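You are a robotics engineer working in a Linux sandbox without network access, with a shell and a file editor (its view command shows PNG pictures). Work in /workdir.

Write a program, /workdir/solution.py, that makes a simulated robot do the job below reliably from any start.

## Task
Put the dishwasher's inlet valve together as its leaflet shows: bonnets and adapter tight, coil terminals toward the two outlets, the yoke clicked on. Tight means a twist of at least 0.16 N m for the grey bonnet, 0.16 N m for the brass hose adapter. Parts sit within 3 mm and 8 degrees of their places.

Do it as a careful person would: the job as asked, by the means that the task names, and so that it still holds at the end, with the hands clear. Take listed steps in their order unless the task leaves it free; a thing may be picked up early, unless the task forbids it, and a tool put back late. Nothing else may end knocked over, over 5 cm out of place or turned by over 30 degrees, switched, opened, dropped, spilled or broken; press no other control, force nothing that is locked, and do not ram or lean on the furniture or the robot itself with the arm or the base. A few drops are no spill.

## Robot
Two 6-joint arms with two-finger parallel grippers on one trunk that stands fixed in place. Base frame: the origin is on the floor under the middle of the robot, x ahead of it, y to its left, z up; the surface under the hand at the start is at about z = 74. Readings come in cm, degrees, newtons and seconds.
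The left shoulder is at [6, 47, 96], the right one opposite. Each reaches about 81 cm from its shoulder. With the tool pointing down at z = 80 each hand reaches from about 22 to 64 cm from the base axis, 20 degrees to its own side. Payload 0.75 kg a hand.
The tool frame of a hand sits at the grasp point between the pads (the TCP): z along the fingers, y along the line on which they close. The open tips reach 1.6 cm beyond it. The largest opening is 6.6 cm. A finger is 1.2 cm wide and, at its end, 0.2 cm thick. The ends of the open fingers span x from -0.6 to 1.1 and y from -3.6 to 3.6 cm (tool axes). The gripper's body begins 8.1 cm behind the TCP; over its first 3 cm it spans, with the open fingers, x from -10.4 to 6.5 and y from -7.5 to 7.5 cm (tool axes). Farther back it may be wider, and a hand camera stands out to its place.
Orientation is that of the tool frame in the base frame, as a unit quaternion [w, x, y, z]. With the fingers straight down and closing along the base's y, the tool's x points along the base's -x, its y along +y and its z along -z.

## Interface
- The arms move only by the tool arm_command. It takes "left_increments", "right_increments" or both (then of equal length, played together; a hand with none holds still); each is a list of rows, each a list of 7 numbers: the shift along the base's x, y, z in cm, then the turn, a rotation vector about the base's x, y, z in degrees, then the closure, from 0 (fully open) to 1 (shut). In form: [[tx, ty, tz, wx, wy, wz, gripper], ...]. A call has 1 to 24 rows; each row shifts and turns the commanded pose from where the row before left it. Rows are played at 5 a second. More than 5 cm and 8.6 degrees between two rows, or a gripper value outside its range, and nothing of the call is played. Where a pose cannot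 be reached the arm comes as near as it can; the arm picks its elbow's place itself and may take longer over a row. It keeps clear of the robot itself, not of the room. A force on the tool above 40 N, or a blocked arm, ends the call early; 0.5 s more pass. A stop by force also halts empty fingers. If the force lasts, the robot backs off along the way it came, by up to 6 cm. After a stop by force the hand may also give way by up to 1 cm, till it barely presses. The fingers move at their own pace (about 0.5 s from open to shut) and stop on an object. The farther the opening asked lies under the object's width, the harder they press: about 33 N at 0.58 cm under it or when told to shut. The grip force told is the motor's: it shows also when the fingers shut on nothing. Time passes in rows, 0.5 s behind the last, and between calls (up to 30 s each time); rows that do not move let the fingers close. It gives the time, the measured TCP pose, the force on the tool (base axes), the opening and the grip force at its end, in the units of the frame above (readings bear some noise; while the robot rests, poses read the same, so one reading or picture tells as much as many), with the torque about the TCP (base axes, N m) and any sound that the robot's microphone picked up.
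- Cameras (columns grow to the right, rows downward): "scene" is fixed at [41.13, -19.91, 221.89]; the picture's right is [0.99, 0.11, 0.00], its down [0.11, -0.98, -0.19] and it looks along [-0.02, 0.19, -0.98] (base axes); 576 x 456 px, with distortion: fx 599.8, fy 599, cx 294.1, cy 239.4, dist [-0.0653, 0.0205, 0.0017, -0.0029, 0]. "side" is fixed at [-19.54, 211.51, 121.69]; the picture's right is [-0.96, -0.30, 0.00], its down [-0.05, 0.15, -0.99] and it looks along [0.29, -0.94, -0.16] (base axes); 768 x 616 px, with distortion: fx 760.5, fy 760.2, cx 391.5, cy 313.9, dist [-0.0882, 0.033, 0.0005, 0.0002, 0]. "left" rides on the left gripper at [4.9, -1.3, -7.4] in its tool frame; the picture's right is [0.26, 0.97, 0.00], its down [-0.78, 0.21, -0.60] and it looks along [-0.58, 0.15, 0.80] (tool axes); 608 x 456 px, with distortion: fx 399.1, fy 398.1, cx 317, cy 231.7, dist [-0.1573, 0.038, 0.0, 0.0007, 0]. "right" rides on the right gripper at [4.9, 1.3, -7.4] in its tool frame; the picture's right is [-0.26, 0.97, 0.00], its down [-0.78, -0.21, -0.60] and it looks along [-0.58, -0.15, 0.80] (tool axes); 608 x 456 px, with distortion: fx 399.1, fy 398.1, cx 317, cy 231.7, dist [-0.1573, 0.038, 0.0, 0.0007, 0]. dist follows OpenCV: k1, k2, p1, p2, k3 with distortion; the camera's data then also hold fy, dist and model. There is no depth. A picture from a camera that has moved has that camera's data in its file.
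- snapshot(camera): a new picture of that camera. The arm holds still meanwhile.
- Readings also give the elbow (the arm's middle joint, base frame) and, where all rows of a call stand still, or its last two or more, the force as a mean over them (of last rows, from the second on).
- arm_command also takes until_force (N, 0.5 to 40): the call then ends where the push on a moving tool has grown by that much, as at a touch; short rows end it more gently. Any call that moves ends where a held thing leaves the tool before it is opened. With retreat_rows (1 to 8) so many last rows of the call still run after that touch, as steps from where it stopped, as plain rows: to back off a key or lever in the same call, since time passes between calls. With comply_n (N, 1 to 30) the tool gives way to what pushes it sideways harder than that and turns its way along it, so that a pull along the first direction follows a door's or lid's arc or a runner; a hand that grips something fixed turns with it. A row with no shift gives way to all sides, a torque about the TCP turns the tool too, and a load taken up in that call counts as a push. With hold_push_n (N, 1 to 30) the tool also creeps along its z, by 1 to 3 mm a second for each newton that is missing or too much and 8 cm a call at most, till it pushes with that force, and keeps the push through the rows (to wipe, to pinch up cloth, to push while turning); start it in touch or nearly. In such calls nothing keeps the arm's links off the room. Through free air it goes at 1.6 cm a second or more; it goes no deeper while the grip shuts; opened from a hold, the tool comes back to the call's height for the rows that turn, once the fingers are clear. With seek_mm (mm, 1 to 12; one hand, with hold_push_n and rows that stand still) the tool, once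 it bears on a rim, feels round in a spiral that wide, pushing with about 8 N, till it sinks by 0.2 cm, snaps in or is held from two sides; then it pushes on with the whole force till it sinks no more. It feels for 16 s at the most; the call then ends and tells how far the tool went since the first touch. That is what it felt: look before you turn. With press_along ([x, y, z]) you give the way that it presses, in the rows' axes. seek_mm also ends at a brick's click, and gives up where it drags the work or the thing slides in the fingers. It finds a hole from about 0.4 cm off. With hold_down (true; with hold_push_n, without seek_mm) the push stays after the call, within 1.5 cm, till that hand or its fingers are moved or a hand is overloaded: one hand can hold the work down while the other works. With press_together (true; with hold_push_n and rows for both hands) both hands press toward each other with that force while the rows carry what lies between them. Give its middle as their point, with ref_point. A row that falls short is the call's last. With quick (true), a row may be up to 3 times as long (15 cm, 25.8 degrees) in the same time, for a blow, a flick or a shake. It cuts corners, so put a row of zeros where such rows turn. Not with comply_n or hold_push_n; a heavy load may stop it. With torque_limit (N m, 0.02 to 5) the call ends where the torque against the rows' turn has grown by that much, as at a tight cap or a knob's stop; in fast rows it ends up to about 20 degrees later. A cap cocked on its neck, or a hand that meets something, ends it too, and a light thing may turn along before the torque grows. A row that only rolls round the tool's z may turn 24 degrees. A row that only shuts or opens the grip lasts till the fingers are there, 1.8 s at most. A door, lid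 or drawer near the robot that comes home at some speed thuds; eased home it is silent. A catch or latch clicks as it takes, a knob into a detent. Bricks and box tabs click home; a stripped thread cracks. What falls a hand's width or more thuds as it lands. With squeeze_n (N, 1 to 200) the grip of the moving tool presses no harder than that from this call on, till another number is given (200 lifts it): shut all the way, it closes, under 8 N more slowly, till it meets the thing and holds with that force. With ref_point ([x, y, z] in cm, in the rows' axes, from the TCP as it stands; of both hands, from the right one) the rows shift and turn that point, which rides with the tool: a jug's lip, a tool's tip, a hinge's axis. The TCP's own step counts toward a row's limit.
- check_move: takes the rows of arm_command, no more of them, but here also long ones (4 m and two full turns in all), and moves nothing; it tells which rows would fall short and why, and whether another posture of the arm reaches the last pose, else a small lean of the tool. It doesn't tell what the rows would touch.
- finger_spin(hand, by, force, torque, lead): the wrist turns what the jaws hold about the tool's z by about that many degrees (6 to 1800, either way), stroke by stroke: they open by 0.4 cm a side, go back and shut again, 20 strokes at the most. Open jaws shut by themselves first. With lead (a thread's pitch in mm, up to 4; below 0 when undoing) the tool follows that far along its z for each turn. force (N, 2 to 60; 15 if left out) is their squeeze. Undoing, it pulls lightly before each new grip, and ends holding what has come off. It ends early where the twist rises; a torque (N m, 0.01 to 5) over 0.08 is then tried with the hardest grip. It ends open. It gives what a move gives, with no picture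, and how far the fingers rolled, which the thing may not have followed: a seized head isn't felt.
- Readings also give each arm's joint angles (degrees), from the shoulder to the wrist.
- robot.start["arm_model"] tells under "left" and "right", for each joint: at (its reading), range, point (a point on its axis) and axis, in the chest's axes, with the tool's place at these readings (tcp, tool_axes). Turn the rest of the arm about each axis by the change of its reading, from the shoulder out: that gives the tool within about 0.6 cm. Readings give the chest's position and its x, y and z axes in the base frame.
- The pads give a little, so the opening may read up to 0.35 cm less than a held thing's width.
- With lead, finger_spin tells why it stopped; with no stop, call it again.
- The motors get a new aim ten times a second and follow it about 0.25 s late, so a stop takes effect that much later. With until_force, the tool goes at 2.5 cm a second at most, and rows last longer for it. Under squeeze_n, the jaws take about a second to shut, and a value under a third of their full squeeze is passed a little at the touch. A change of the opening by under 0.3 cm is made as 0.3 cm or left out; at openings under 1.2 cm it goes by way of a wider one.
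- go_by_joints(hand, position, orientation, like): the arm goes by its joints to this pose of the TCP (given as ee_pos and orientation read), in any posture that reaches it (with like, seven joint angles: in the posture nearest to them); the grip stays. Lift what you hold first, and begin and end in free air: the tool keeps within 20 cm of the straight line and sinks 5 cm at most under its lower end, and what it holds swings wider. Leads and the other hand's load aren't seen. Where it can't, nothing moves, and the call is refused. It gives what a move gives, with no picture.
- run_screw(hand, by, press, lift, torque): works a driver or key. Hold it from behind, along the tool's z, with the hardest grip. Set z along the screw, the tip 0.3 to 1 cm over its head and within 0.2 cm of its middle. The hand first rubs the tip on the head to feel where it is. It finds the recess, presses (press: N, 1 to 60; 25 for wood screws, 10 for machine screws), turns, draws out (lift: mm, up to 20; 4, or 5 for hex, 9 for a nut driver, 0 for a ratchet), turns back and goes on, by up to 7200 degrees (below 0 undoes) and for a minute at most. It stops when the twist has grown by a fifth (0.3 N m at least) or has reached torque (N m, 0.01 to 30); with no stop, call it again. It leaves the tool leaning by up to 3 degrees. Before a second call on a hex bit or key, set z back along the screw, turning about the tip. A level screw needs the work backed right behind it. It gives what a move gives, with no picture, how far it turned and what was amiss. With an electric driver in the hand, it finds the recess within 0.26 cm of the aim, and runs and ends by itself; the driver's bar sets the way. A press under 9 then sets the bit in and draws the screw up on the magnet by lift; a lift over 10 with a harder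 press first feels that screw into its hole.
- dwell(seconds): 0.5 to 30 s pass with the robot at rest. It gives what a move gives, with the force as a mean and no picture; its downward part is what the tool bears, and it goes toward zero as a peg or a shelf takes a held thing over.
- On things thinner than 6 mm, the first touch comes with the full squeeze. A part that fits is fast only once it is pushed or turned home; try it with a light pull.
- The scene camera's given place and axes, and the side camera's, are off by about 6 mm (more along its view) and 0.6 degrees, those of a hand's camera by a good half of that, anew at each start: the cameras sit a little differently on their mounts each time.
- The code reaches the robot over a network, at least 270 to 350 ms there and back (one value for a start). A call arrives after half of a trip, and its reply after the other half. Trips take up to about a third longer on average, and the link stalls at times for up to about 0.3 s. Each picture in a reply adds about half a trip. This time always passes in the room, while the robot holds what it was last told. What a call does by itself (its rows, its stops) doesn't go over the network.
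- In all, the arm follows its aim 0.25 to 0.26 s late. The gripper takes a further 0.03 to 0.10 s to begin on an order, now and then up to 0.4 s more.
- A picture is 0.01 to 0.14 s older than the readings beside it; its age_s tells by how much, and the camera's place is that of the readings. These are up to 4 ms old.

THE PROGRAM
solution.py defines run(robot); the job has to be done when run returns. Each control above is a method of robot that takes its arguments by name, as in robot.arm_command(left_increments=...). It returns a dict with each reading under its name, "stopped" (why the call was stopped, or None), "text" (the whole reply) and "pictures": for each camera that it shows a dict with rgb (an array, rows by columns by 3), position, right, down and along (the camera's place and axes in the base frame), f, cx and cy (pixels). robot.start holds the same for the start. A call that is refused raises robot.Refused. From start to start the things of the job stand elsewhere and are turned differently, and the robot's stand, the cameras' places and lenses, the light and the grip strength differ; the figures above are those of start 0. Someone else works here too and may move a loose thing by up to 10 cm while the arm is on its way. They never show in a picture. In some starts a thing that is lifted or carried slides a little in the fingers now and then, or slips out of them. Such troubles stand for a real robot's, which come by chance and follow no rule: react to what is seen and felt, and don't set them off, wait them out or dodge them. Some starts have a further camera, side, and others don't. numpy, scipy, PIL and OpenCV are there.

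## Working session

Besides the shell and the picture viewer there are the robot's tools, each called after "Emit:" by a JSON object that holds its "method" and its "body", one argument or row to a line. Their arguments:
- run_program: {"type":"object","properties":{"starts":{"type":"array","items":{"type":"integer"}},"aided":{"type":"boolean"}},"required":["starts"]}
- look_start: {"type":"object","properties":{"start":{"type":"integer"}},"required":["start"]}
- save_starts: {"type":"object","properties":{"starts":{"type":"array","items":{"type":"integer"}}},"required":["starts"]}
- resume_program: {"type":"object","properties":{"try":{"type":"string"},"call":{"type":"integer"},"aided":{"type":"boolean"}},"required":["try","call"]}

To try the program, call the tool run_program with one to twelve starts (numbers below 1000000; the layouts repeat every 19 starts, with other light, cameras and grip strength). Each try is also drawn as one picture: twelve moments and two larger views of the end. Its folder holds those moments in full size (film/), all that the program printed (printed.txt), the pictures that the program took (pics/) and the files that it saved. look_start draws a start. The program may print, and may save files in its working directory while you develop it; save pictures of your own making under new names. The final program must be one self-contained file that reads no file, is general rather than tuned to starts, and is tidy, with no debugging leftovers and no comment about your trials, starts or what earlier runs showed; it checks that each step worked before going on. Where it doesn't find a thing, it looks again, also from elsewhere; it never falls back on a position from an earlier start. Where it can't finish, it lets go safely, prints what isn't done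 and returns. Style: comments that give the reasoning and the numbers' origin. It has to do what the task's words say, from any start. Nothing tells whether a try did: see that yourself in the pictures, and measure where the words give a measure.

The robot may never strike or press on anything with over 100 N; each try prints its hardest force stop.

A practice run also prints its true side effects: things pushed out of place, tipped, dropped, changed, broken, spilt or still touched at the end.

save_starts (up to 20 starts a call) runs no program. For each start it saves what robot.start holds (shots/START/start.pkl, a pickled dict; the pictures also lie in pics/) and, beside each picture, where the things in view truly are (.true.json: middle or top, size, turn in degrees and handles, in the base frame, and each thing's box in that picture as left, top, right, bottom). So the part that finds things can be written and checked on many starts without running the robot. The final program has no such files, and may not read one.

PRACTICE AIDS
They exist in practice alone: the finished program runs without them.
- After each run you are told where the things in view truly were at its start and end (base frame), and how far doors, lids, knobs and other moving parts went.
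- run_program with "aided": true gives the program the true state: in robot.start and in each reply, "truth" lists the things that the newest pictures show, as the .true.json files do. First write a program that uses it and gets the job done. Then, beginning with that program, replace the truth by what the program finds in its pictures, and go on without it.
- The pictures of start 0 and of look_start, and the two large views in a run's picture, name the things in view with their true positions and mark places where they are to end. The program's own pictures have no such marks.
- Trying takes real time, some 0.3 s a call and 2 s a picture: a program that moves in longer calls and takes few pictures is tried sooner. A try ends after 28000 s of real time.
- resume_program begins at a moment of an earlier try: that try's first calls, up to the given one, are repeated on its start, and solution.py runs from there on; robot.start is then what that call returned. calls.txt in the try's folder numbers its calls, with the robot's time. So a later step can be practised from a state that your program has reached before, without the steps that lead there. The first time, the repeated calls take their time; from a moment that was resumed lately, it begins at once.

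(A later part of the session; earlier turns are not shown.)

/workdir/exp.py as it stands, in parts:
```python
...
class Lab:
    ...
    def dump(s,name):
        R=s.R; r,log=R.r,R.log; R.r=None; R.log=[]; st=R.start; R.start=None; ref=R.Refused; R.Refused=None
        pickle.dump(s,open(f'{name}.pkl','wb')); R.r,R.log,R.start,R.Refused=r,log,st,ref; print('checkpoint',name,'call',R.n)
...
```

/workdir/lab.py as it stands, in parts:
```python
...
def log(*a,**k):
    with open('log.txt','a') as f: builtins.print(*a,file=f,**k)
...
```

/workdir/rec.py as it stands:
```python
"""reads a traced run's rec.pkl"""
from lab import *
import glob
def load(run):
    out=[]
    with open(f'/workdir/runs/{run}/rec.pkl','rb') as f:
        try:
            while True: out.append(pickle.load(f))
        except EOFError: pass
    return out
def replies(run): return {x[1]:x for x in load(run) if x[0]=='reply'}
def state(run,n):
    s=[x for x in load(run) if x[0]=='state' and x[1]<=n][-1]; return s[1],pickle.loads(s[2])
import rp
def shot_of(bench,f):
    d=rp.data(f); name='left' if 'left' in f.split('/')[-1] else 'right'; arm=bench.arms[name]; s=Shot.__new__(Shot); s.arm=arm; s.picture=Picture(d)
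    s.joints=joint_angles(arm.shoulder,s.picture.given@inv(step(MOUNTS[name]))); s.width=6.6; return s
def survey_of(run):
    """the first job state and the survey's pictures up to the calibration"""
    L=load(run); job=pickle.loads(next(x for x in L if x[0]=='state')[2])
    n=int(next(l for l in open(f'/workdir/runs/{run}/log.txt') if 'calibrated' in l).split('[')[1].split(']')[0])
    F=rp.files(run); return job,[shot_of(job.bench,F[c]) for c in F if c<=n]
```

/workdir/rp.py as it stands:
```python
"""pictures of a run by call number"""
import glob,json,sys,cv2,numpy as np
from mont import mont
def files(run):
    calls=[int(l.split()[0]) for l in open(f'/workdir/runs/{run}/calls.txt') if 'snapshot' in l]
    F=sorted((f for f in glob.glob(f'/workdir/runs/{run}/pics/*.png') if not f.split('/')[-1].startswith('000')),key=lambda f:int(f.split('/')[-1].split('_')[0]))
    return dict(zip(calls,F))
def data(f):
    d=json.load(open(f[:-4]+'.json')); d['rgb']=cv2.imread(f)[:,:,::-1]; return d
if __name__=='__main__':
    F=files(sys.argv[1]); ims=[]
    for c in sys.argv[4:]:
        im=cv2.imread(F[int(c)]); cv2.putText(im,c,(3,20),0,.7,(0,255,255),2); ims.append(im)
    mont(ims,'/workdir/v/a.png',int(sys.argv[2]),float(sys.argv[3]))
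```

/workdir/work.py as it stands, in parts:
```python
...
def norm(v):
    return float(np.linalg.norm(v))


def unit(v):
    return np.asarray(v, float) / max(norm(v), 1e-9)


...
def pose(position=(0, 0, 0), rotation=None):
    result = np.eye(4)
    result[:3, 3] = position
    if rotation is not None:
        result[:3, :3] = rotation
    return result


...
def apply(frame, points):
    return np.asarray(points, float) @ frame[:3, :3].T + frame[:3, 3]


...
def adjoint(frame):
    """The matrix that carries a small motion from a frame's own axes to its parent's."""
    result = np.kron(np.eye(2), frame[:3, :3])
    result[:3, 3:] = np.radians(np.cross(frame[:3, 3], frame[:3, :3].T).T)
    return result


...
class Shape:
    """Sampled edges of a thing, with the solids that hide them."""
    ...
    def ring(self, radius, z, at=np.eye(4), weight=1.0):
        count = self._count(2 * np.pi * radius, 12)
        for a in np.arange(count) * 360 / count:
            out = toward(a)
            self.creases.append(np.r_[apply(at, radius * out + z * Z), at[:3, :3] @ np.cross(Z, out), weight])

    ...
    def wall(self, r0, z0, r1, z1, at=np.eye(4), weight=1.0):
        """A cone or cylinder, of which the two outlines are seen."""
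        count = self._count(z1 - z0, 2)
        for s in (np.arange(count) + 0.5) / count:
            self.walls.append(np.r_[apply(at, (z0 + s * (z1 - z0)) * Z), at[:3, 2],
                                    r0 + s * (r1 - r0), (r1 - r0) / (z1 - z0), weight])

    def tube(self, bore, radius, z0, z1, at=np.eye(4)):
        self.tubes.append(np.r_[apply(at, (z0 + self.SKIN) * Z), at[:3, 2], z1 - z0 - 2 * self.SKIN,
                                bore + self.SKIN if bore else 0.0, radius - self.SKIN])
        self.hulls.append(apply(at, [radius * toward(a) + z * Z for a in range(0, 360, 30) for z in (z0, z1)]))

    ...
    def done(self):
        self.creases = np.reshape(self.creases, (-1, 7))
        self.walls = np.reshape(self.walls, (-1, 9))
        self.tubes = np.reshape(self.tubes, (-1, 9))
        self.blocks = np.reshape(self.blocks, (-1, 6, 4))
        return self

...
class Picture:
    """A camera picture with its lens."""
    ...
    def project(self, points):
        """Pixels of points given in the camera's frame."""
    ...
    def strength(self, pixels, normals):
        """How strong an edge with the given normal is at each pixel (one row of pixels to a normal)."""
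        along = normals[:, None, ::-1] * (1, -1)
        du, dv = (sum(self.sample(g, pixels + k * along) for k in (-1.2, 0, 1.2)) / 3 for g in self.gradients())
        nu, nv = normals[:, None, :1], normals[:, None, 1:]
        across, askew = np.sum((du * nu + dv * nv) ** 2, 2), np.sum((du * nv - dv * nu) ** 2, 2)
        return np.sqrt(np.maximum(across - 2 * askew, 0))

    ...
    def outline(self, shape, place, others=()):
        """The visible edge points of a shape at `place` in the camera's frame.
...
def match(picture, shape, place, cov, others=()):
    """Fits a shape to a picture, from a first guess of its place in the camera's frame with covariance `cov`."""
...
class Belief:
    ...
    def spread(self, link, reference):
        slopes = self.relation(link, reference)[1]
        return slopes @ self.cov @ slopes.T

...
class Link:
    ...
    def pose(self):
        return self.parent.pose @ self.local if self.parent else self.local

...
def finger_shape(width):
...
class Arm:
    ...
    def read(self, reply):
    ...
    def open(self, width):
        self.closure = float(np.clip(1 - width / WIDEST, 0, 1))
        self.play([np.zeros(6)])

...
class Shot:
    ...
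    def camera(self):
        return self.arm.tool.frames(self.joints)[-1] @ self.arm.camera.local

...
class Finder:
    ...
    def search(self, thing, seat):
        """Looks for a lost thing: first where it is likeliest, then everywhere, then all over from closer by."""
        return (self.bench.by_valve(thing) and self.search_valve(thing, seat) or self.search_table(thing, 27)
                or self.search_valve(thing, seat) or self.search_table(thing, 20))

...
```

View /workdir/v/a.png

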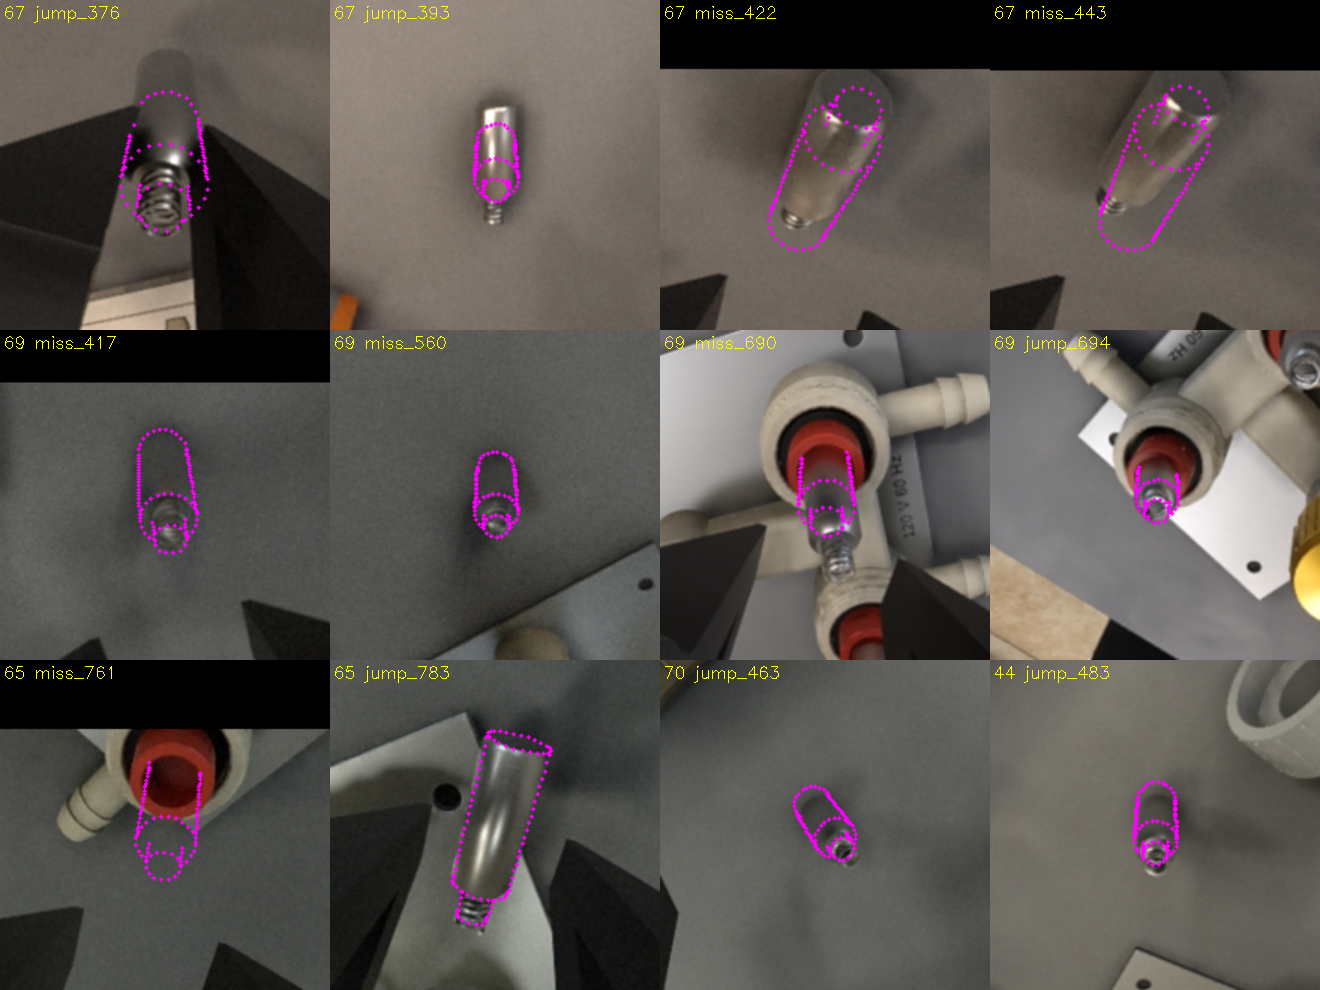

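```bash
cd /workdir; sed -n 1,158p src/b_vision.py; sed -n 275,389p src/b_vision.py
```

```text
# ----------------------------------------------------------------------------
# Edge models, and how they are matched to a picture
# ----------------------------------------------------------------------------
class Shape:
    """Sampled edges of a thing, with the solids that hide them."""

    SKIN = 0.03  # solids are shrunk by this much, so that they don't hide their own edges

    def __init__(self, spacing=0.25):
        self.spacing = spacing
        self.creases = []  # point, tangent, weight
        self.walls = []    # point on the axis, axis, radius, slope, weight
        self.tubes = []    # foot, axis, length, bore radius, outer radius
        self.blocks = []   # rows of (outward normal, offset)
        self.hulls = []    # points that span each solid

    def _count(self, length, least):
        return max(least, int(length / self.spacing + 0.5))

    def ring(self, radius, z, at=np.eye(4), weight=1.0):
        count = self._count(2 * np.pi * radius, 12)
        for a in np.arange(count) * 360 / count:
            out = toward(a)
            self.creases.append(np.r_[apply(at, radius * out + z * Z), at[:3, :3] @ np.cross(Z, out), weight])

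    def line(self, a, b, at=np.eye(4), weight=1.0):
        a, b = apply(at, [a, b])
        count = self._count(norm(b - a) / 1.5, 2)
        for s in (np.arange(count) + 0.5) / count:
            self.creases.append(np.r_[a + s * (b - a), unit(b - a), weight])

    def wall(self, r0, z0, r1, z1, at=np.eye(4), weight=1.0):
        """A cone or cylinder, of which the two outlines are seen."""
        count = self._count(z1 - z0, 2)
        for s in (np.arange(count) + 0.5) / count:
            self.walls.append(np.r_[apply(at, (z0 + s * (z1 - z0)) * Z), at[:3, 2],
                                    r0 + s * (r1 - r0), (r1 - r0) / (z1 - z0), weight])

    def tube(self, bore, radius, z0, z1, at=np.eye(4)):
        self.tubes.append(np.r_[apply(at, (z0 + self.SKIN) * Z), at[:3, 2], z1 - z0 - 2 * self.SKIN,
                                bore + self.SKIN if bore else 0.0, radius - self.SKIN])
        self.hulls.append(apply(at, [radius * toward(a) + z * Z for a in range(0, 360, 30) for z in (z0, z1)]))

    def lathe(self, profile, bore=0.0, at=np.eye(4)):
        """A turned solid from rows of (radius, z, weight of the rim there), with a bore right through."""
        for radius, z, weight in profile:
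            if weight:
                self.ring(radius, z, at, weight)
        for (r0, z0, _), (r1, z1, _) in zip(profile, profile[1:]):
            if z1 - z0 > 0.25 and r0 == r1:
                self.wall(r0, z0, r1, z1, at)
            if z1 - z0 > 2 * self.SKIN:
                self.tube(bore, min(r0, r1), z0, z1, at)

    def block(self, low, high):
        self.frustum(*((low[0], high[0], low[1], high[1], z) for z in (low[2], high[2])))

    def frustum(self, near, far):
        """A solid between two level rectangles, each given as (x0, x1, y0, y1, z)."""
        corners = np.array([[(r[i], r[j], r[4]) for i, j in ((0, 2), (1, 2), (1, 3), (0, 3))] for r in (near, far)])
        faces = [*corners[:, :3], *([corners[0, i - 1], corners[0, i], corners[1, i]] for i in range(4))]
        rows = []
        for a, b, c in faces:
            normal = unit(np.cross(b - a, c - a))
            normal *= np.sign(normal @ (a - corners.mean((0, 1))))
            rows.append(np.r_[normal, normal @ a - self.SKIN])
        self.blocks.append(np.array(rows))
        # Points all over it, since the corners of a large one may lie outside a picture.
        grid = np.linspace(corners[0], corners[1], 9)
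        grid = np.linspace(grid[:, :2], grid[:, :1:-1], 9)
        self.hulls.append(np.linspace(grid[:, :, 0], grid[:, :, 1], 5).reshape(-1, 3))

    def frame(self, low, high, z, at=np.eye(4), weight=1.0, corner=0.0):
        """The four sides of a level rectangle."""
        for y in (low[1], high[1]):
            self.line((low[0] + corner, y, z), (high[0] - corner, y, z), at, weight)
        for x in (low[0], high[0]):
            self.line((x, low[1] + corner, z), (x, high[1] - corner, z), at, weight)

    def box(self, low, high, weight=1.0, corner=0.0, foot=True):
        """A box; a rounded edge is drawn where its bulge lies, 0.3 radii inside the sharp one."""
        low, high = np.add(low, 0.3 * corner), np.subtract(high, 0.3 * corner)
        self.block(low, high)
        for z in (low[2], high[2])[0 if foot else 1:]:
            self.frame(low, high, z, weight=weight, corner=corner)
        for x in (low[0], high[0]):
            for y in (low[1], high[1]):
                self.line((x, y, low[2] + corner), (x, y, high[2] - corner), weight=weight)

    def done(self):
        self.creases = np.reshape(self.creases, (-1, 7))
        self.walls = np.reshape(self.walls, (-1, 9))
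        self.tubes = np.reshape(self.tubes, (-1, 9))
        self.blocks = np.reshape(self.blocks, (-1, 6, 4))
        return self

    def edges(self, eye):
        """Points, tangents and weights of all edges, for an eye given in the shape's frame."""
        centre, axis, (radius, slope, weight) = self.walls[:, :3], self.walls[:, 3:6], self.walls[:, 6:].T
        height = np.sum((eye - centre) * axis, 1)
        out = eye - centre - height[:, None] * axis
        distance = np.linalg.norm(out, axis=1) + 1e-9
        out /= distance[:, None]
        cos = (radius + slope * height) / distance
        sin = np.sqrt(np.clip(1 - cos ** 2, 0, 1))
        rows = [self.creases]
        for side in (-1, 1):
            spoke = cos[:, None] * out + side * sin[:, None] * np.cross(axis, out)
            rows.append(np.c_[centre + radius[:, None] * spoke, axis + slope[:, None] * spoke, weight * (sin > 0)])
        rows = np.concatenate(rows)
        return rows[:, :3], rows[:, 3:6], rows[:, 6]

    def distance(self, points):
        """How far each point is from the solids (below 0: within one)."""
        result = np.full(len(points), np.inf)
        if len(self.tubes):
            axis, (length, bore, radius) = self.tubes[:, 3:6], self.tubes[:, 6:].T
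            out = points[:, None] - self.tubes[:, :3]
            z = np.sum(out * axis, 2)
            r = np.sqrt(np.maximum(np.sum(out * out, 2) - z * z, 0))
            gaps = np.stack([np.maximum(r - radius, np.where(bore > 0, bore - r, -np.inf)),
                             np.maximum(-z, z - length)], -1)
            result = self._beyond(gaps)
        if len(self.blocks):
            gaps = np.einsum("pk,bfk->pbf", points, self.blocks[..., :3]) - self.blocks[..., 3]
            result = np.minimum(result, self._beyond(gaps))
        return result - self.SKIN

    @staticmethod
    def _beyond(gaps):
        return (np.linalg.norm(gaps.clip(min=0), axis=2) + gaps.max(2).clip(max=0)).min(1)

    def hides(self, eye, points):
        """Which of the points lie behind or within one of the solids."""
        rays = points - eye
        hidden = np.zeros(len(points), bool)
        if len(self.tubes):
            axis, (length, bore, radius) = self.tubes[:, 3:6], self.tubes[:, 6:].T
            start = eye - self.tubes[:, :3]
            z0, dz = np.sum(start * axis, 1), rays @ axis.T + 1e-9
            a = np.sum(rays ** 2, 1)[:, None] - dz ** 2 + 1e-9
            b = (rays @ start.T - z0 * dz) / a
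            c = b * b - (np.sum(start ** 2, 1) - z0 ** 2) / a
            outer, inner = (np.sqrt(np.maximum(c + r ** 2 / a, 0)) for r in (radius, bore))
            enter = np.maximum(np.maximum(np.minimum(-z0 / dz, (length - z0) / dz), -b - outer), 0)
            leave = np.minimum(np.minimum(np.maximum(-z0 / dz, (length - z0) / dz), outer - b), 1)
            hidden |= np.any((leave > enter + 1e-6) & ((enter < -b - inner) | (leave > inner - b)), 1)
        if len(self.blocks):
            normals = self.blocks[..., :3]
            speed = (rays @ normals.reshape(-1, 3).T).reshape(len(points), len(normals), 6) + 1e-9
            cut = (self.blocks[..., 3] - normals @ eye) / speed
            hidden |= np.any(np.where(speed > 0, cut, 1).min(2).clip(max=1)
                             > np.where(speed < 0, cut, 0).max(2).clip(min=0), 1)
        return hidden


        hsv = cv2.cvtColor(cv2.blur(self.rgb, (3, 3)).astype(np.float32), cv2.COLOR_RGB2HSV)
        hsv[..., 0] = (hsv[..., 0] + 30) % 360 - 30
        hsv[..., 2] /= np.median(hsv[:self.height // 2:4, ::4, 2])
        return cv2.inRange(hsv, *np.transpose(colour).astype(float)) > 0

    def outline(self, shape, place, others=()):
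        """The visible edge points of a shape at `place` in the camera's frame.

        `others` lists (shape, place) of what may stand in front. Returns the points' indices, the points
        in the shape's frame, their pixels, their normals in the picture and their weights.
        """
        eye = inv(place)[:3, 3]
        points, tangents, weights = shape.edges(eye)
        seen = apply(place, points)
        pixels = self.project(seen)
        keep = np.flatnonzero(self.inside(pixels) & (seen[:, 2] > 1) & (weights > 0))
        for other, other_place in [(shape, place), *others]:
            if len(keep):
                back = inv(other_place)
                keep = keep[~other.hides(back[:3, 3], apply(back, seen[keep]))]
        along = self.project(seen[keep] + 0.01 * tangents[keep] @ place[:3, :3].T) - pixels[keep]
        normals = along[:, ::-1] * (1, -1) / (np.linalg.norm(along, axis=1, keepdims=True) + 1e-9)
        return keep, points[keep], pixels[keep], normals, weights[keep]

    def share(self, mask, kind, place, others):
        """The share of a part's surface, just within its visible edges, that lies on a mask."""
        points = self.outline(kind.shape, place, others)[1]
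        return mask[self.indices(apply(place, 0.8 * points + 0.2 * kind.middle))].sum() / (len(points) + 1)

    def slopes(self, place, points, normals):
        """Pixels moved along the normals for each cm and degree that the shape moves in its own frame."""
        seen = apply(place, points)
        base = self.project(seen)
        by_shift = np.stack([np.sum((self.project(seen + 0.01 * axis) - base) * normals, 1) * 100
                             for axis in place[:3, :3].T], 1)
        return np.c_[by_shift, np.radians(np.cross(points, by_shift))]


def robust(residuals, scale):
    """Tukey's weights."""
    return np.clip(1 - (residuals / scale) ** 2, 0, 1) ** 2


def rough_match(picture, shape, place, cov, others):
    """The likeliest change of a place that is too vague for the nearest edges to be the right ones.

    The outline is slid about as a whole, for a few values of what else changes it most (as a rule its turn).
    """
    _, points, _, normals, _ = picture.outline(shape, place, others)
    middle = np.tile(points.mean(0), (2, 1))
    gain, slopes = picture.slopes(place, middle, np.eye(2)), picture.slopes(place, points, normals)
    scatter = gain @ cov @ gain.T + np.eye(2)
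    by_shift = cov @ gain.T @ inv(scatter)
    remaining = cov - by_shift @ gain @ cov
    root = np.linalg.cholesky(remaining + 1e-8 * np.eye(6))
    _, sizes, modes = np.linalg.svd(slopes @ root, full_matrices=False)
    mode, count = root @ modes[0], min(int(1.2 * sizes[0] / np.sqrt(len(points))), 20)
    reach = int(min(3 * np.sqrt(scatter.diagonal().max()) + 2, 90))
    shifts = np.stack(np.meshgrid(*[np.arange(-reach, reach + 1)] * 2), -1)
    unlikely = np.sum(shifts @ inv(scatter) * shifts, 2)
    best = (-np.inf, np.zeros(6), np.zeros(2))
    for sigmas in np.arange(-count, count + 1) * 2.5 / (count + 0.5):
        _, _, pixels, normals, weights = picture.outline(shape, place @ step(sigmas * mode), others)
        if len(pixels) < 8:
            continue
        merit = picture.best_shifts(pixels, normals, weights, reach) - 0.006 * (unlikely + sigmas ** 2)
        if merit.max() > best[0]:
            best = (merit.max(), sigmas * mode, shifts.reshape(-1, 2)[merit.argmax()])
    _, change, moved = best
    aim = picture.project(apply(place @ step(change), middle[0])) + moved
    for _ in range(3):
        change = change + by_shift @ (aim - picture.project(apply(place @ step(change), middle[0])))
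    return change


def reading_noise(place):
    """Covariance that the unsteadiness of a camera's read pose (0.15 mm, 0.04 degrees) gives to a place seen."""
    carry = adjoint(inv(place))
    return carry @ np.diag(np.square([0.015] * 3 + [0.04] * 3)) @ carry.T


# place: in the camera's frame. support: the share of the visible outline that lies on edges.
# in_view: the visible share of the outline. points: how many of its points that is.
Match = collections.namedtuple("Match", "place information support in_view points")


def match(picture, shape, place, cov, others=()):
    """Fits a shape to a picture, from a first guess of its place in the camera's frame with covariance `cov`."""
    eye = inv(place)[:3, 3]
    points, _, weights = shape.edges(eye)
    free = min(weights[~shape.hides(eye, points)].sum(), 150)  # of a large thing, a part is as good as all
    _, points, pixels, normals, weights = picture.outline(shape, place, others)
    if len(points) < 8:
        return Match(place, np.zeros((6, 6)), 0.0, 0.0, 0.0)
    slopes = picture.slopes(place, points, normals)
    doubt = np.sqrt(np.sum(slopes @ cov * slopes, 1))
    change = rough_match(picture, shape, place, cov, others) if doubt.max() > 2 else np.zeros(6)
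    for reach in [r for r in (8, 6, 4.5, 3.5) if r < doubt.max()] + [2.5, 2, 2]:
        here = place @ step(change)
        _, points, pixels, normals, weights = picture.outline(shape, here, others)
        if len(points) < 8:
            return Match(place, np.zeros((6, 6)), 0.0, 0.0, 0.0)
        offsets, quality = picture.nearest_edges(pixels, normals, reach)
        slopes = picture.slopes(here, points, normals)
        wanted = offsets + slopes @ change
        for scale in (1.5, 1.0, 0.7, 0.6):
            # An edge is good to a third of the reach, or 0.7 pixels in the last rounds.
            trust = weights * quality * robust(wanted - slopes @ change, scale * reach) / (reach / 3) ** 2
            information = slopes.T @ (slopes * trust[:, None])
            change = cov @ np.linalg.solve(np.eye(6) + information @ cov, slopes.T @ (trust * wanted))
    support = np.sum(weights * quality * robust(wanted - slopes @ change, 2.0)) / weights.sum()
    # Errors of the model and of shading are shared by neighbouring points: count them as 20 at the most.
    information *= min(1.0, 20 / max(support * weights.sum(), 1))
    information = np.linalg.solve(np.eye(6) + information @ reading_noise(place), information)
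    return Match(place @ step(change), information, support, weights.sum() / max(free, 1e-6), weights.sum())
```

```bash
cd /workdir; cat ih.py; sed -n 120,194p src/e_parts.py; ls runs | tr '\n' ' ' | cut -c1-3000 | tail -c 900
```

```text
"""in-hand estimates against the truth, by how end-on the part is seen"""
import os
from rec import *
import re,collections
T=collections.defaultdict(list)
for run in sorted(r for r in os.listdir('runs') if r[:3] in sys.argv[1:]):
    S={x[1]:x[2] for x in load(run) if x[0]=='state'}
    lines=open(f'runs/{run}/log.txt').read().split('\n')
    for i,l in enumerate(lines):
        if 'to insert' not in l: continue
        n=int(re.search(r'\[(\d+)\]',l)[1]); k=max(c for c in S if c<=n); job=pickle.loads(S[k]); arm=job.bench.carrier
        if not arm: continue
        p=arm.held; eye=(inv(p.local)@arm.camera.local)[:3,3]; view=angle_between(eye-p.kind.middle,Z)
        ez=[];downs=0;bad=''
        for m in lines[i+1:]:
            if 'inserted' in m: break
            if m.startswith('!!'): bad=m[:70]; break
            if ' down ' in m: downs+=1
            g=re.search(p.kind.name+r' True .* err\[\s*(\S+)\s+(\S+)\s+(\S+?)\s*\] tilt (\d+)/(\d+)',m)
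            if g: ez.append((abs(float(g[3])),abs(int(g[4])-int(g[5]))))
        downs-=len(job.undone[0].gates)
        e=np.max(ez,0) if ez else (0,0)
        T[p.kind.name.split()[-1],int(view//10*10)].append((e[0],e[1],downs>0,bad!=''))
        if e[0]>2.5 or e[1]>5: print(run,n,p.kind.name,'view %.0f'%view,e,downs,bad)
for k in sorted(T):
    A=np.array(T[k],float); print(k,len(A),'z50/max',np.median(A[:,0]).round(1),A[:,0].max(),'tilt max',A[:,1].max(),'struck',int(A[:,2].sum()),'trouble',int(A[:,3].sum()))

def block_shape():
    s = Shape(0.3)
    s.box((-4.03, -1.82, 0), (4.03, 1.82, 1.62), corner=0.1)
    for x in (-2.2, 2.2):
        s.ring(0.68, 1.62, shift(x))
    return s.done()


def leaflet_shape(width):
    """The leaflet on its stand, from the middle of its foot line; it leans back along x."""
    s = Shape()
    s.frustum((-0.5, 20, -width / 2, width / 2, 0), (13, 15, -width / 2, width / 2, 27))
    return s.done()


# Ranges of hue, saturation and brightness, wide enough for the cameras' colour casts and for shade.
GREY = ((-30, 330), (0, 0.33), (0.3, 9))
COLOURS = {"diaphragm": ((-12, 15), (0.45, 1), (0, 9)), "orange coil": ((16, 33), (0.55, 1), (0, 9)),
           "plunger block": ((22, 39), (0.22, 0.68), (0.3, 9)), "adapter": ((33, 50), (0.62, 1), (0, 9)),
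           "strainer": ((35, 58), (0.38, 1), (0, 9)), "restrictor": ((100, 150), (0.28, 1), (0, 9)),
           "blue coil": ((200, 235), (0.38, 1), (0, 9)), "yoke": ((-30, 330), (0, 0.45), (0, 0.62))}


class Kind:
    """A kind of part.

    grips: where the fingers may take it, as (point, closing axis or None for any radius, width); the first
    is the one for fitting it. pinches: the same as a last resort, to get it out of a corner.
    rests: how else than upright it can lie, as (rotation vector, moves to right it).
    turns: how many turns about z look alike. lean: the tilt from which it safely rocks back upright when let go
    (half of what tips it). squeeze: newtons, light for thin plastic and rubber. screws: the height and the width
    of the grip for screwing it, and the newtons to press it with. slant: how far from its axis the fingers may point
    as they fit it. sunk: how deep it sits in a bore in which the fingertips couldn't open.
    least_support: the share of its outline that shows even in poor light.
    """

    def __init__(self, name, shape, grips=(), pinches=(), rests=(), turns=1, lean=0, squeeze=25, screws=None, slant=45,
                 sunk=0.0, least_support=0.38):
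        self.name, self.shape, self.grips, self.pinches = name, shape, grips, pinches
        self.colour, self.slant, self.sunk = COLOURS.get(name, GREY), 0 if screws else slant, sunk
        self.lean, self.squeeze, self.screws, self.least_support = lean, squeeze, screws, least_support
        self.round = turns > 2
        self.spins = np.array([turn(360 / turns * k * Z) for k in range(turns)])
        self.points = shape.creases[:, :3]
        self.middle = (self.points.min(0) + self.points.max(0)) / 2
        self.size = np.linalg.norm(self.points, axis=1).max()
        self.radius = np.linalg.norm(self.points - self.middle, axis=1).max()
        self.rests = [(self.standing(turn(vector)), moves) for vector, moves in [(0 * Z, 0), *rests]]

    def next_up(self, moves):
        """The part's own direction that should point up after the next of so many moves."""
        return next(rest[2, :3] for rest, left in self.rests if left == moves - 1)

    def standing(self, tilt):
        """The part at a tilt, with its middle over the origin and its lowest point at z = 0."""
        tilted = tilt @ pose(-self.middle)
        return shift(z=-min(apply(tilted, self.points)[:, 2].min(), tilted[2, 3])) @ tilted


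def round_kind(name, shape, grips, pinches, rests, **traits):
    return Kind(name, shape, [((0, 0, z), None, width) for z, width in grips], pinches,
                [(tilt * Y, 1 + (tilt == 180)) for tilt in rests], 24, **traits)


def by_wall(bore, radius, z):
    return (0, (bore + radius) / 2, z), Y, radius - bore


def by_ends(height, x=0.0, y=0.0):
    return (x, y, height / 2), Z, height


def coil_kind(name):
    # At the edge of the reach the hand must point away from the shoulder; it may then have to take two corners.
40_start18 040_start25 040_start27 041_start10 041_start18 041_start25 041_start27 042_start10 042_start25 042_start27 043_start14 043_start19 043_start21 043_start23 043_start24 043_start25 043_start26 043_start27 043_start28 043_start29 043_start30 043_start31 044_start32 044_start33 044_start34 044_start35 044_start36 044_start37 044_start38 044_start39 044_start40 044_start41 044_start42 044_start43 045_start44 045_start45 045_start46 045_start47 045_start48 045_start49 045_start50 045_start51 045_start52 045_start53 045_start54 045_start55 046_start46 047_start46 048_start46 049_start46 050_start44 050_start45 050_start46 050_start48 050_start56 050_start57 050_start58 050_start59 050_start60 050_start61 050_start62 050_start63 051_start63 052_start44 052_start45 052_start60 052_start63 052_start64 052_start65 052_start66 052_start67 052_start68 052_start69 052_start70 052_start71 
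```

```bash
cd /workdir; cat > pih.py <<'E'
"""collects in-hand plunger pictures: (run, call, file, arm, expected place in camera at grasp, ...)"""
import os,re
from rec import *
out=[]
for run in sorted(r for r in os.listdir('runs') if r[:3] in ('043','044','050','052')):
    S={x[1]:x[2] for x in load(run) if x[0]=='state'}; F=rp.files(run)
    lines=open(f'runs/{run}/log.txt').read().split('\n')
    for i,l in enumerate(lines):
        if 'gripped plunger' not in l: continue
        n=int(re.search(r'\[(\d+)\]',l)[1]); ks=[c for c in S if c>n]
        if not ks: continue
        k=min(ks); job=pickle.loads(S[k]); arm=job.bench.carrier
        if not arm or k>n+2: continue
        calls=[]; errs=[]; downs=[]
        for m in lines[i+1:]:
            if 'inserted' in m or 'set down' in m or m.startswith('!!') or 'gripped' in m: break
            g=re.search(r'\[(\d+)\] plunger (\w+) .* d \[(.*?)\] err\[(.*?)\] tilt (\d+)/(\d+)',m)
            if g: calls.append(int(g[1])); errs.append((np.array(g[3].split(),float),np.array(g[4].split(),float),int(g[5]),int(g[6])))
            if ' down ' in m: downs.append(m)
        if 'set down' in m: calls,errs=calls[:-1],errs[:-1]
        out.append(dict(run=run,n=n,calls=calls,files=[F[c] for c in calls],errs=errs,downs=downs,end=m,cam=arm.camera.local,local=arm.held.local,width=arm.width,name=arm.name,cov=job.bench.belief.spread(arm.held,arm.camera)))
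pickle.dump(out,open('pih.pkl','wb')); print(len(out))
E
python3 pih.py; cat > pv.py <<'E'
from rec import *
D=pickle.load(open('pih.pkl','rb')); ims=[]
D=[d for d in D if 'inserted' in d['end'] and d['run'][:3]=='052'][:20]
for d in D:
    P=Picture(rp.data(d['files'][-2])); place=inv(d['cam'])@d['local']
    c=P.project(apply(place,PLUNGER.middle+.3*Z)).astype(int); r=62
    im=cv2.copyMakeBorder(P.rgb[:,:,::-1],r,r,r,r,0)[c[1]:c[1]+2*r,c[0]+20:c[0]+2*r-20]; im=cv2.resize(im,None,fx=3,fy=3,interpolation=cv2.INTER_CUBIC)
    cv2.putText(im,d['run'][-2:]+' %d'%d['calls'][-2],(3,18),0,.55,(0,255,255),1); ims.append(im)
ims=ims[:15]
cv2.imwrite('v/a.png',np.vstack([np.hstack(ims[i:i+5]) for i in (0,5,10)]))
E
rm -f v/a.png; python3 pv.py
```

```text
143
```

View /workdir/v/a.png

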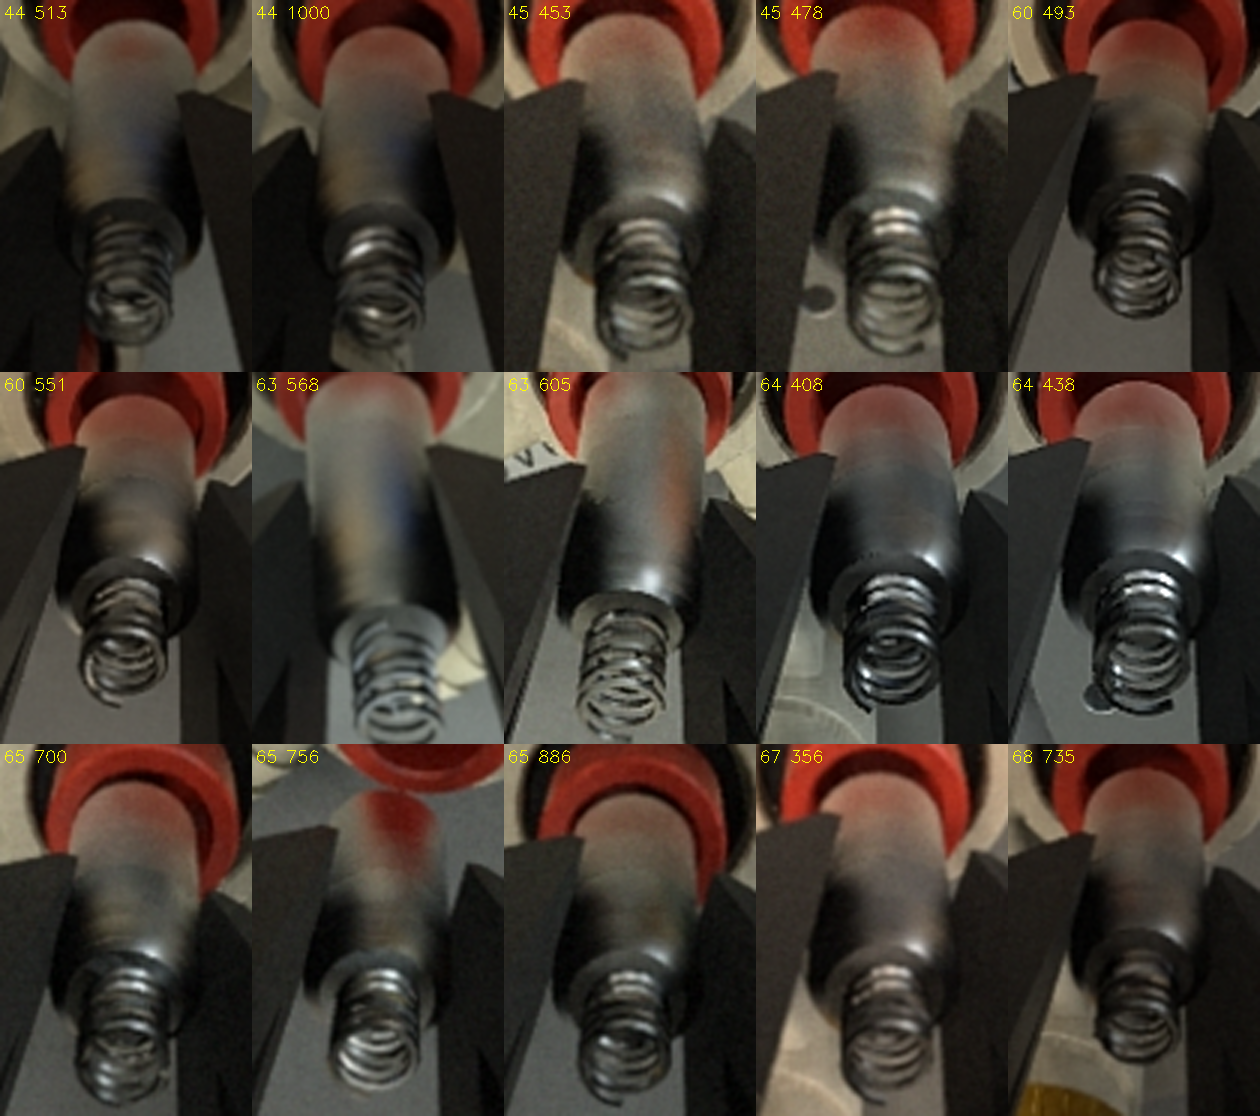

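```bash
cd /workdir; cat > pm.py <<'E'
from rec import *
import multiprocessing as mp
D=pickle.load(open('pih.pkl','rb'))
def shp(R=.595,z0=.08,z1=3.15,r=.36,zt=3.92,wf=2,ww=.7,wt=.7,ws=.3,wst=.0):
    s=Shape(.15); s.tube(0,R,z0,z1); s.wall(R,z0,R,z1,weight=ww); s.ring(R,z0,weight=wf); s.ring(R,z1,weight=wt)
    s.tube(0,r,z1+.05,zt); s.wall(r,z1+.05,r,zt,weight=ws); s.ring(r,zt,weight=wst); return s.done()
def good(d): return len(d['calls'])>1 and all(abs(e[1][2])<2 and np.abs(e[0]).max()<2 for e in d['errs'])
def prof(d):
    P=Picture(rp.data(d['files'][-2 if 'inserted' in d['end'] else -1])); place=inv(d['cam'])@d['local']; oth=[(finger_shape(round(d['width'],1)),inv(d['cam']))]
    ax=adjoint(inv(d['local'])@pose(PAD)); cov=ax@np.diag(np.square([.1,.05,.02,1,3,.1]))@ax.T
    m=match(P,shp(),place,cov,oth)
    _,pts,px,nr,w=P.outline(shp(wst=1),m.place,oth); eye=inv(m.place)[:3,3]
    # outward normals
    axis_px=P.project(apply(m.place,pts*[0,0,1])); sg=np.sign(np.sum((px-axis_px)*nr,1)); nr=nr*sg[:,None]
    off=np.arange(-8,8.1,.5); S=P.strength(px[:,None]+off[:,None]*nr[:,None],nr)
    near=(pts[:,:2]@unit(eye[:2]))/np.linalg.norm(pts[:,:2],axis=1); z=pts[:,2]; rr=np.linalg.norm(pts[:,:2],axis=1)
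    G_={'foot':(z<.09)&(near>.5),'wall_low':(z>.1)&(z<1.5),'wall_hi':(z>1.5)&(z<3.1),'top_near':(abs(z-3.15)<.01)&(near>.6),'top_side':(abs(z-3.15)<.01)&(abs(near)<.6),'top_far':(abs(z-3.15)<.01)&(near<-.6),'spr_wall':(z>3.2)&(z<3.9),'spr_near':(z>3.91)&(near>.6),'spr_far':(z>3.91)&(near<-.6)}
    return {k:np.clip(S[g],0,12).mean(0) for k,g in G_.items() if g.any()},m.support,'inserted' in d['end']
if __name__=='__main__':
    with mp.Pool(8) as p: R=p.map(prof,[d for d in D if good(d)])
    np.set_printoptions(precision=1,linewidth=220)
    for ins in (True,False):
        Q=[r for r in R if r[2]==ins]; print(ins,len(Q),np.percentile([r[1] for r in Q],[0,10,50,90])*10)
        print(' '*9,np.arange(-8,8.1,.5)[4:-4])
        for k in Q[0][0]: print('%-9s'%k,np.mean([r[0][k] for r in Q if k in r[0]],0)[4:-4])
E
nproc; python3 pm.py
```

```text
2
True 71 [4.2 4.9 6.  6.8]
          [-6.  -5.5 -5.  -4.5 -4.  -3.5 -3.  -2.5 -2.  -1.5 -1.  -0.5  0.   0.5  1.   1.5  2.   2.5  3.   3.5  4.   4.5  5.   5.5  6. ]
foot      [ 1.9  1.8  1.8  1.8  1.9  2.1  2.7  4.   7.1 10.  10.7 10.9 10.9 10.7 10.3  9.5  7.2  4.5  3.2  2.5  2.4  2.4  2.8  3.3  3.8]
wall_low  [1.3 1.4 1.4 1.7 2.  2.4 3.  3.5 4.4 5.9 7.5 8.4 8.5 8.1 7.3 5.9 4.6 3.5 3.  2.5 2.3 2.  1.9 1.8 1.9]
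wall_hi   [4.2 4.  3.8 3.5 3.4 3.4 3.7 4.3 5.3 6.3 7.  6.9 6.3 5.6 4.7 3.4 2.4 2.3 2.2 2.1 1.8 1.7 1.5 1.3 1.2]
top_near  [3.4 3.5 3.4 3.4 3.3 3.1 2.8 2.6 2.6 2.9 3.3 3.5 3.5 3.4 3.  1.9 1.4 1.1 1.2 1.3 1.3 1.3 1.2 1.2 1.2]
top_side  [3.5 3.3 3.  2.6 2.4 2.2 2.2 2.4 2.8 3.2 3.4 3.4 3.3 3.2 2.9 2.4 2.  1.9 2.  2.1 2.3 2.4 2.4 2.3 2. ]
top_far   [2.9 2.8 2.5 2.6 2.6 2.6 2.7 2.5 2.2 2.1 2.1 2.1 2.  1.7 1.2 0.9 0.6 0.5 0.5 0.4 0.4 0.3 0.5 0.6 0.6]
spr_wall  [5.5 5.4 5.2 4.9 4.8 4.5 4.4 4.8 5.5 6.6 7.  6.8 6.4 6.1 5.5 4.3 3.4 2.8 2.5 2.2 1.9 1.6 1.5 1.3 1.3]
spr_near  [5.4 5.7 5.7 5.5 5.3 5.  5.2 5.  5.  5.5 5.7 5.7 5.2 4.9 4.7 4.1 4.3 4.2 4.  3.9 3.5 3.4 3.4 3.4 2.9]
spr_far   [6.4 6.7 6.9 6.8 6.6 6.3 6.2 5.9 5.4 4.8 4.7 4.7 4.2 4.3 4.1 4.  3.5 3.4 3.5 3.4 3.2 2.9 2.7 2.5 2.3]
False 1 [6.1 6.1 6.1 6.1]
          [-6.  -5.5 -5.  -4.5 -4.  -3.5 -3.  -2.5 -2.  -1.5 -1.  -0.5  0.   0.5  1.   1.5  2.   2.5  3.   3.5  4.   4.5  5.   5.5  6. ]
foot      [ 0.6  0.5  0.5  0.4  0.8  1.4  3.   5.9  8.3  9.6 11.7 11.9 11.5 10.7  8.   7.4  3.3  2.4  0.8  0.3  0.   0.1  0.2  0.3  0.4]
wall_low  [ 4.   3.9  3.8  3.7  3.6  3.1  2.   0.8  1.9  5.4  9.9 11.7 11.9 10.6  8.3  4.4  1.8  1.6  2.   2.3  2.4  2.1  1.2  0.4  0.5]
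wall_hi   [5.1 5.1 5.2 5.1 5.  4.9 5.2 5.7 6.1 7.3 7.3 6.5 5.6 4.9 3.6 2.2 1.8 1.1 1.7 1.8 1.7 1.2 0.6 0.4 0.3]
top_near  [3.  3.4 3.4 4.7 8.1 8.6 5.6 4.6 2.9 3.3 2.5 1.7 1.7 1.7 1.7 1.7 1.5 1.  0.9 0.7 0.7 0.7 0.9 1.  1.2]
top_side  [3.7 3.7 4.3 4.5 4.  3.8 2.9 2.8 2.3 2.9 3.  3.1 2.9 3.  1.4 1.2 2.7 2.7 3.8 3.8 3.8 3.6 2.7 1.8 0.8]
top_far   [0.  0.  0.  0.  0.  0.  0.  0.  0.  0.  0.  0.  0.  0.  0.  0.2 0.2 0.2 0.2 0.  0.1 0.1 0.  0.  0.1]
spr_wall  [5.9 3.4 3.3 4.  4.9 3.9 4.9 6.  5.5 5.3 7.3 8.  7.6 6.7 6.5 4.9 3.3 1.5 0.5 0.2 0.1 0.1 0.1 0.1 0.1]
spr_near  [0.4 0.3 0.  0.  5.1 6.  6.  9.  9.  9.  7.5 5.4 4.9 6.7 6.6 3.  5.7 5.6 5.1 7.8 7.6 6.  6.2 3.5 5.2]
spr_far   [3.2 2.8 5.  6.4 8.8 7.2 8.9 9.6 6.5 3.6 1.8 1.2 2.4 5.1 3.7 2.4 2.4 1.5 0.5 0.  0.  0.  0.  0.  0. ]
```

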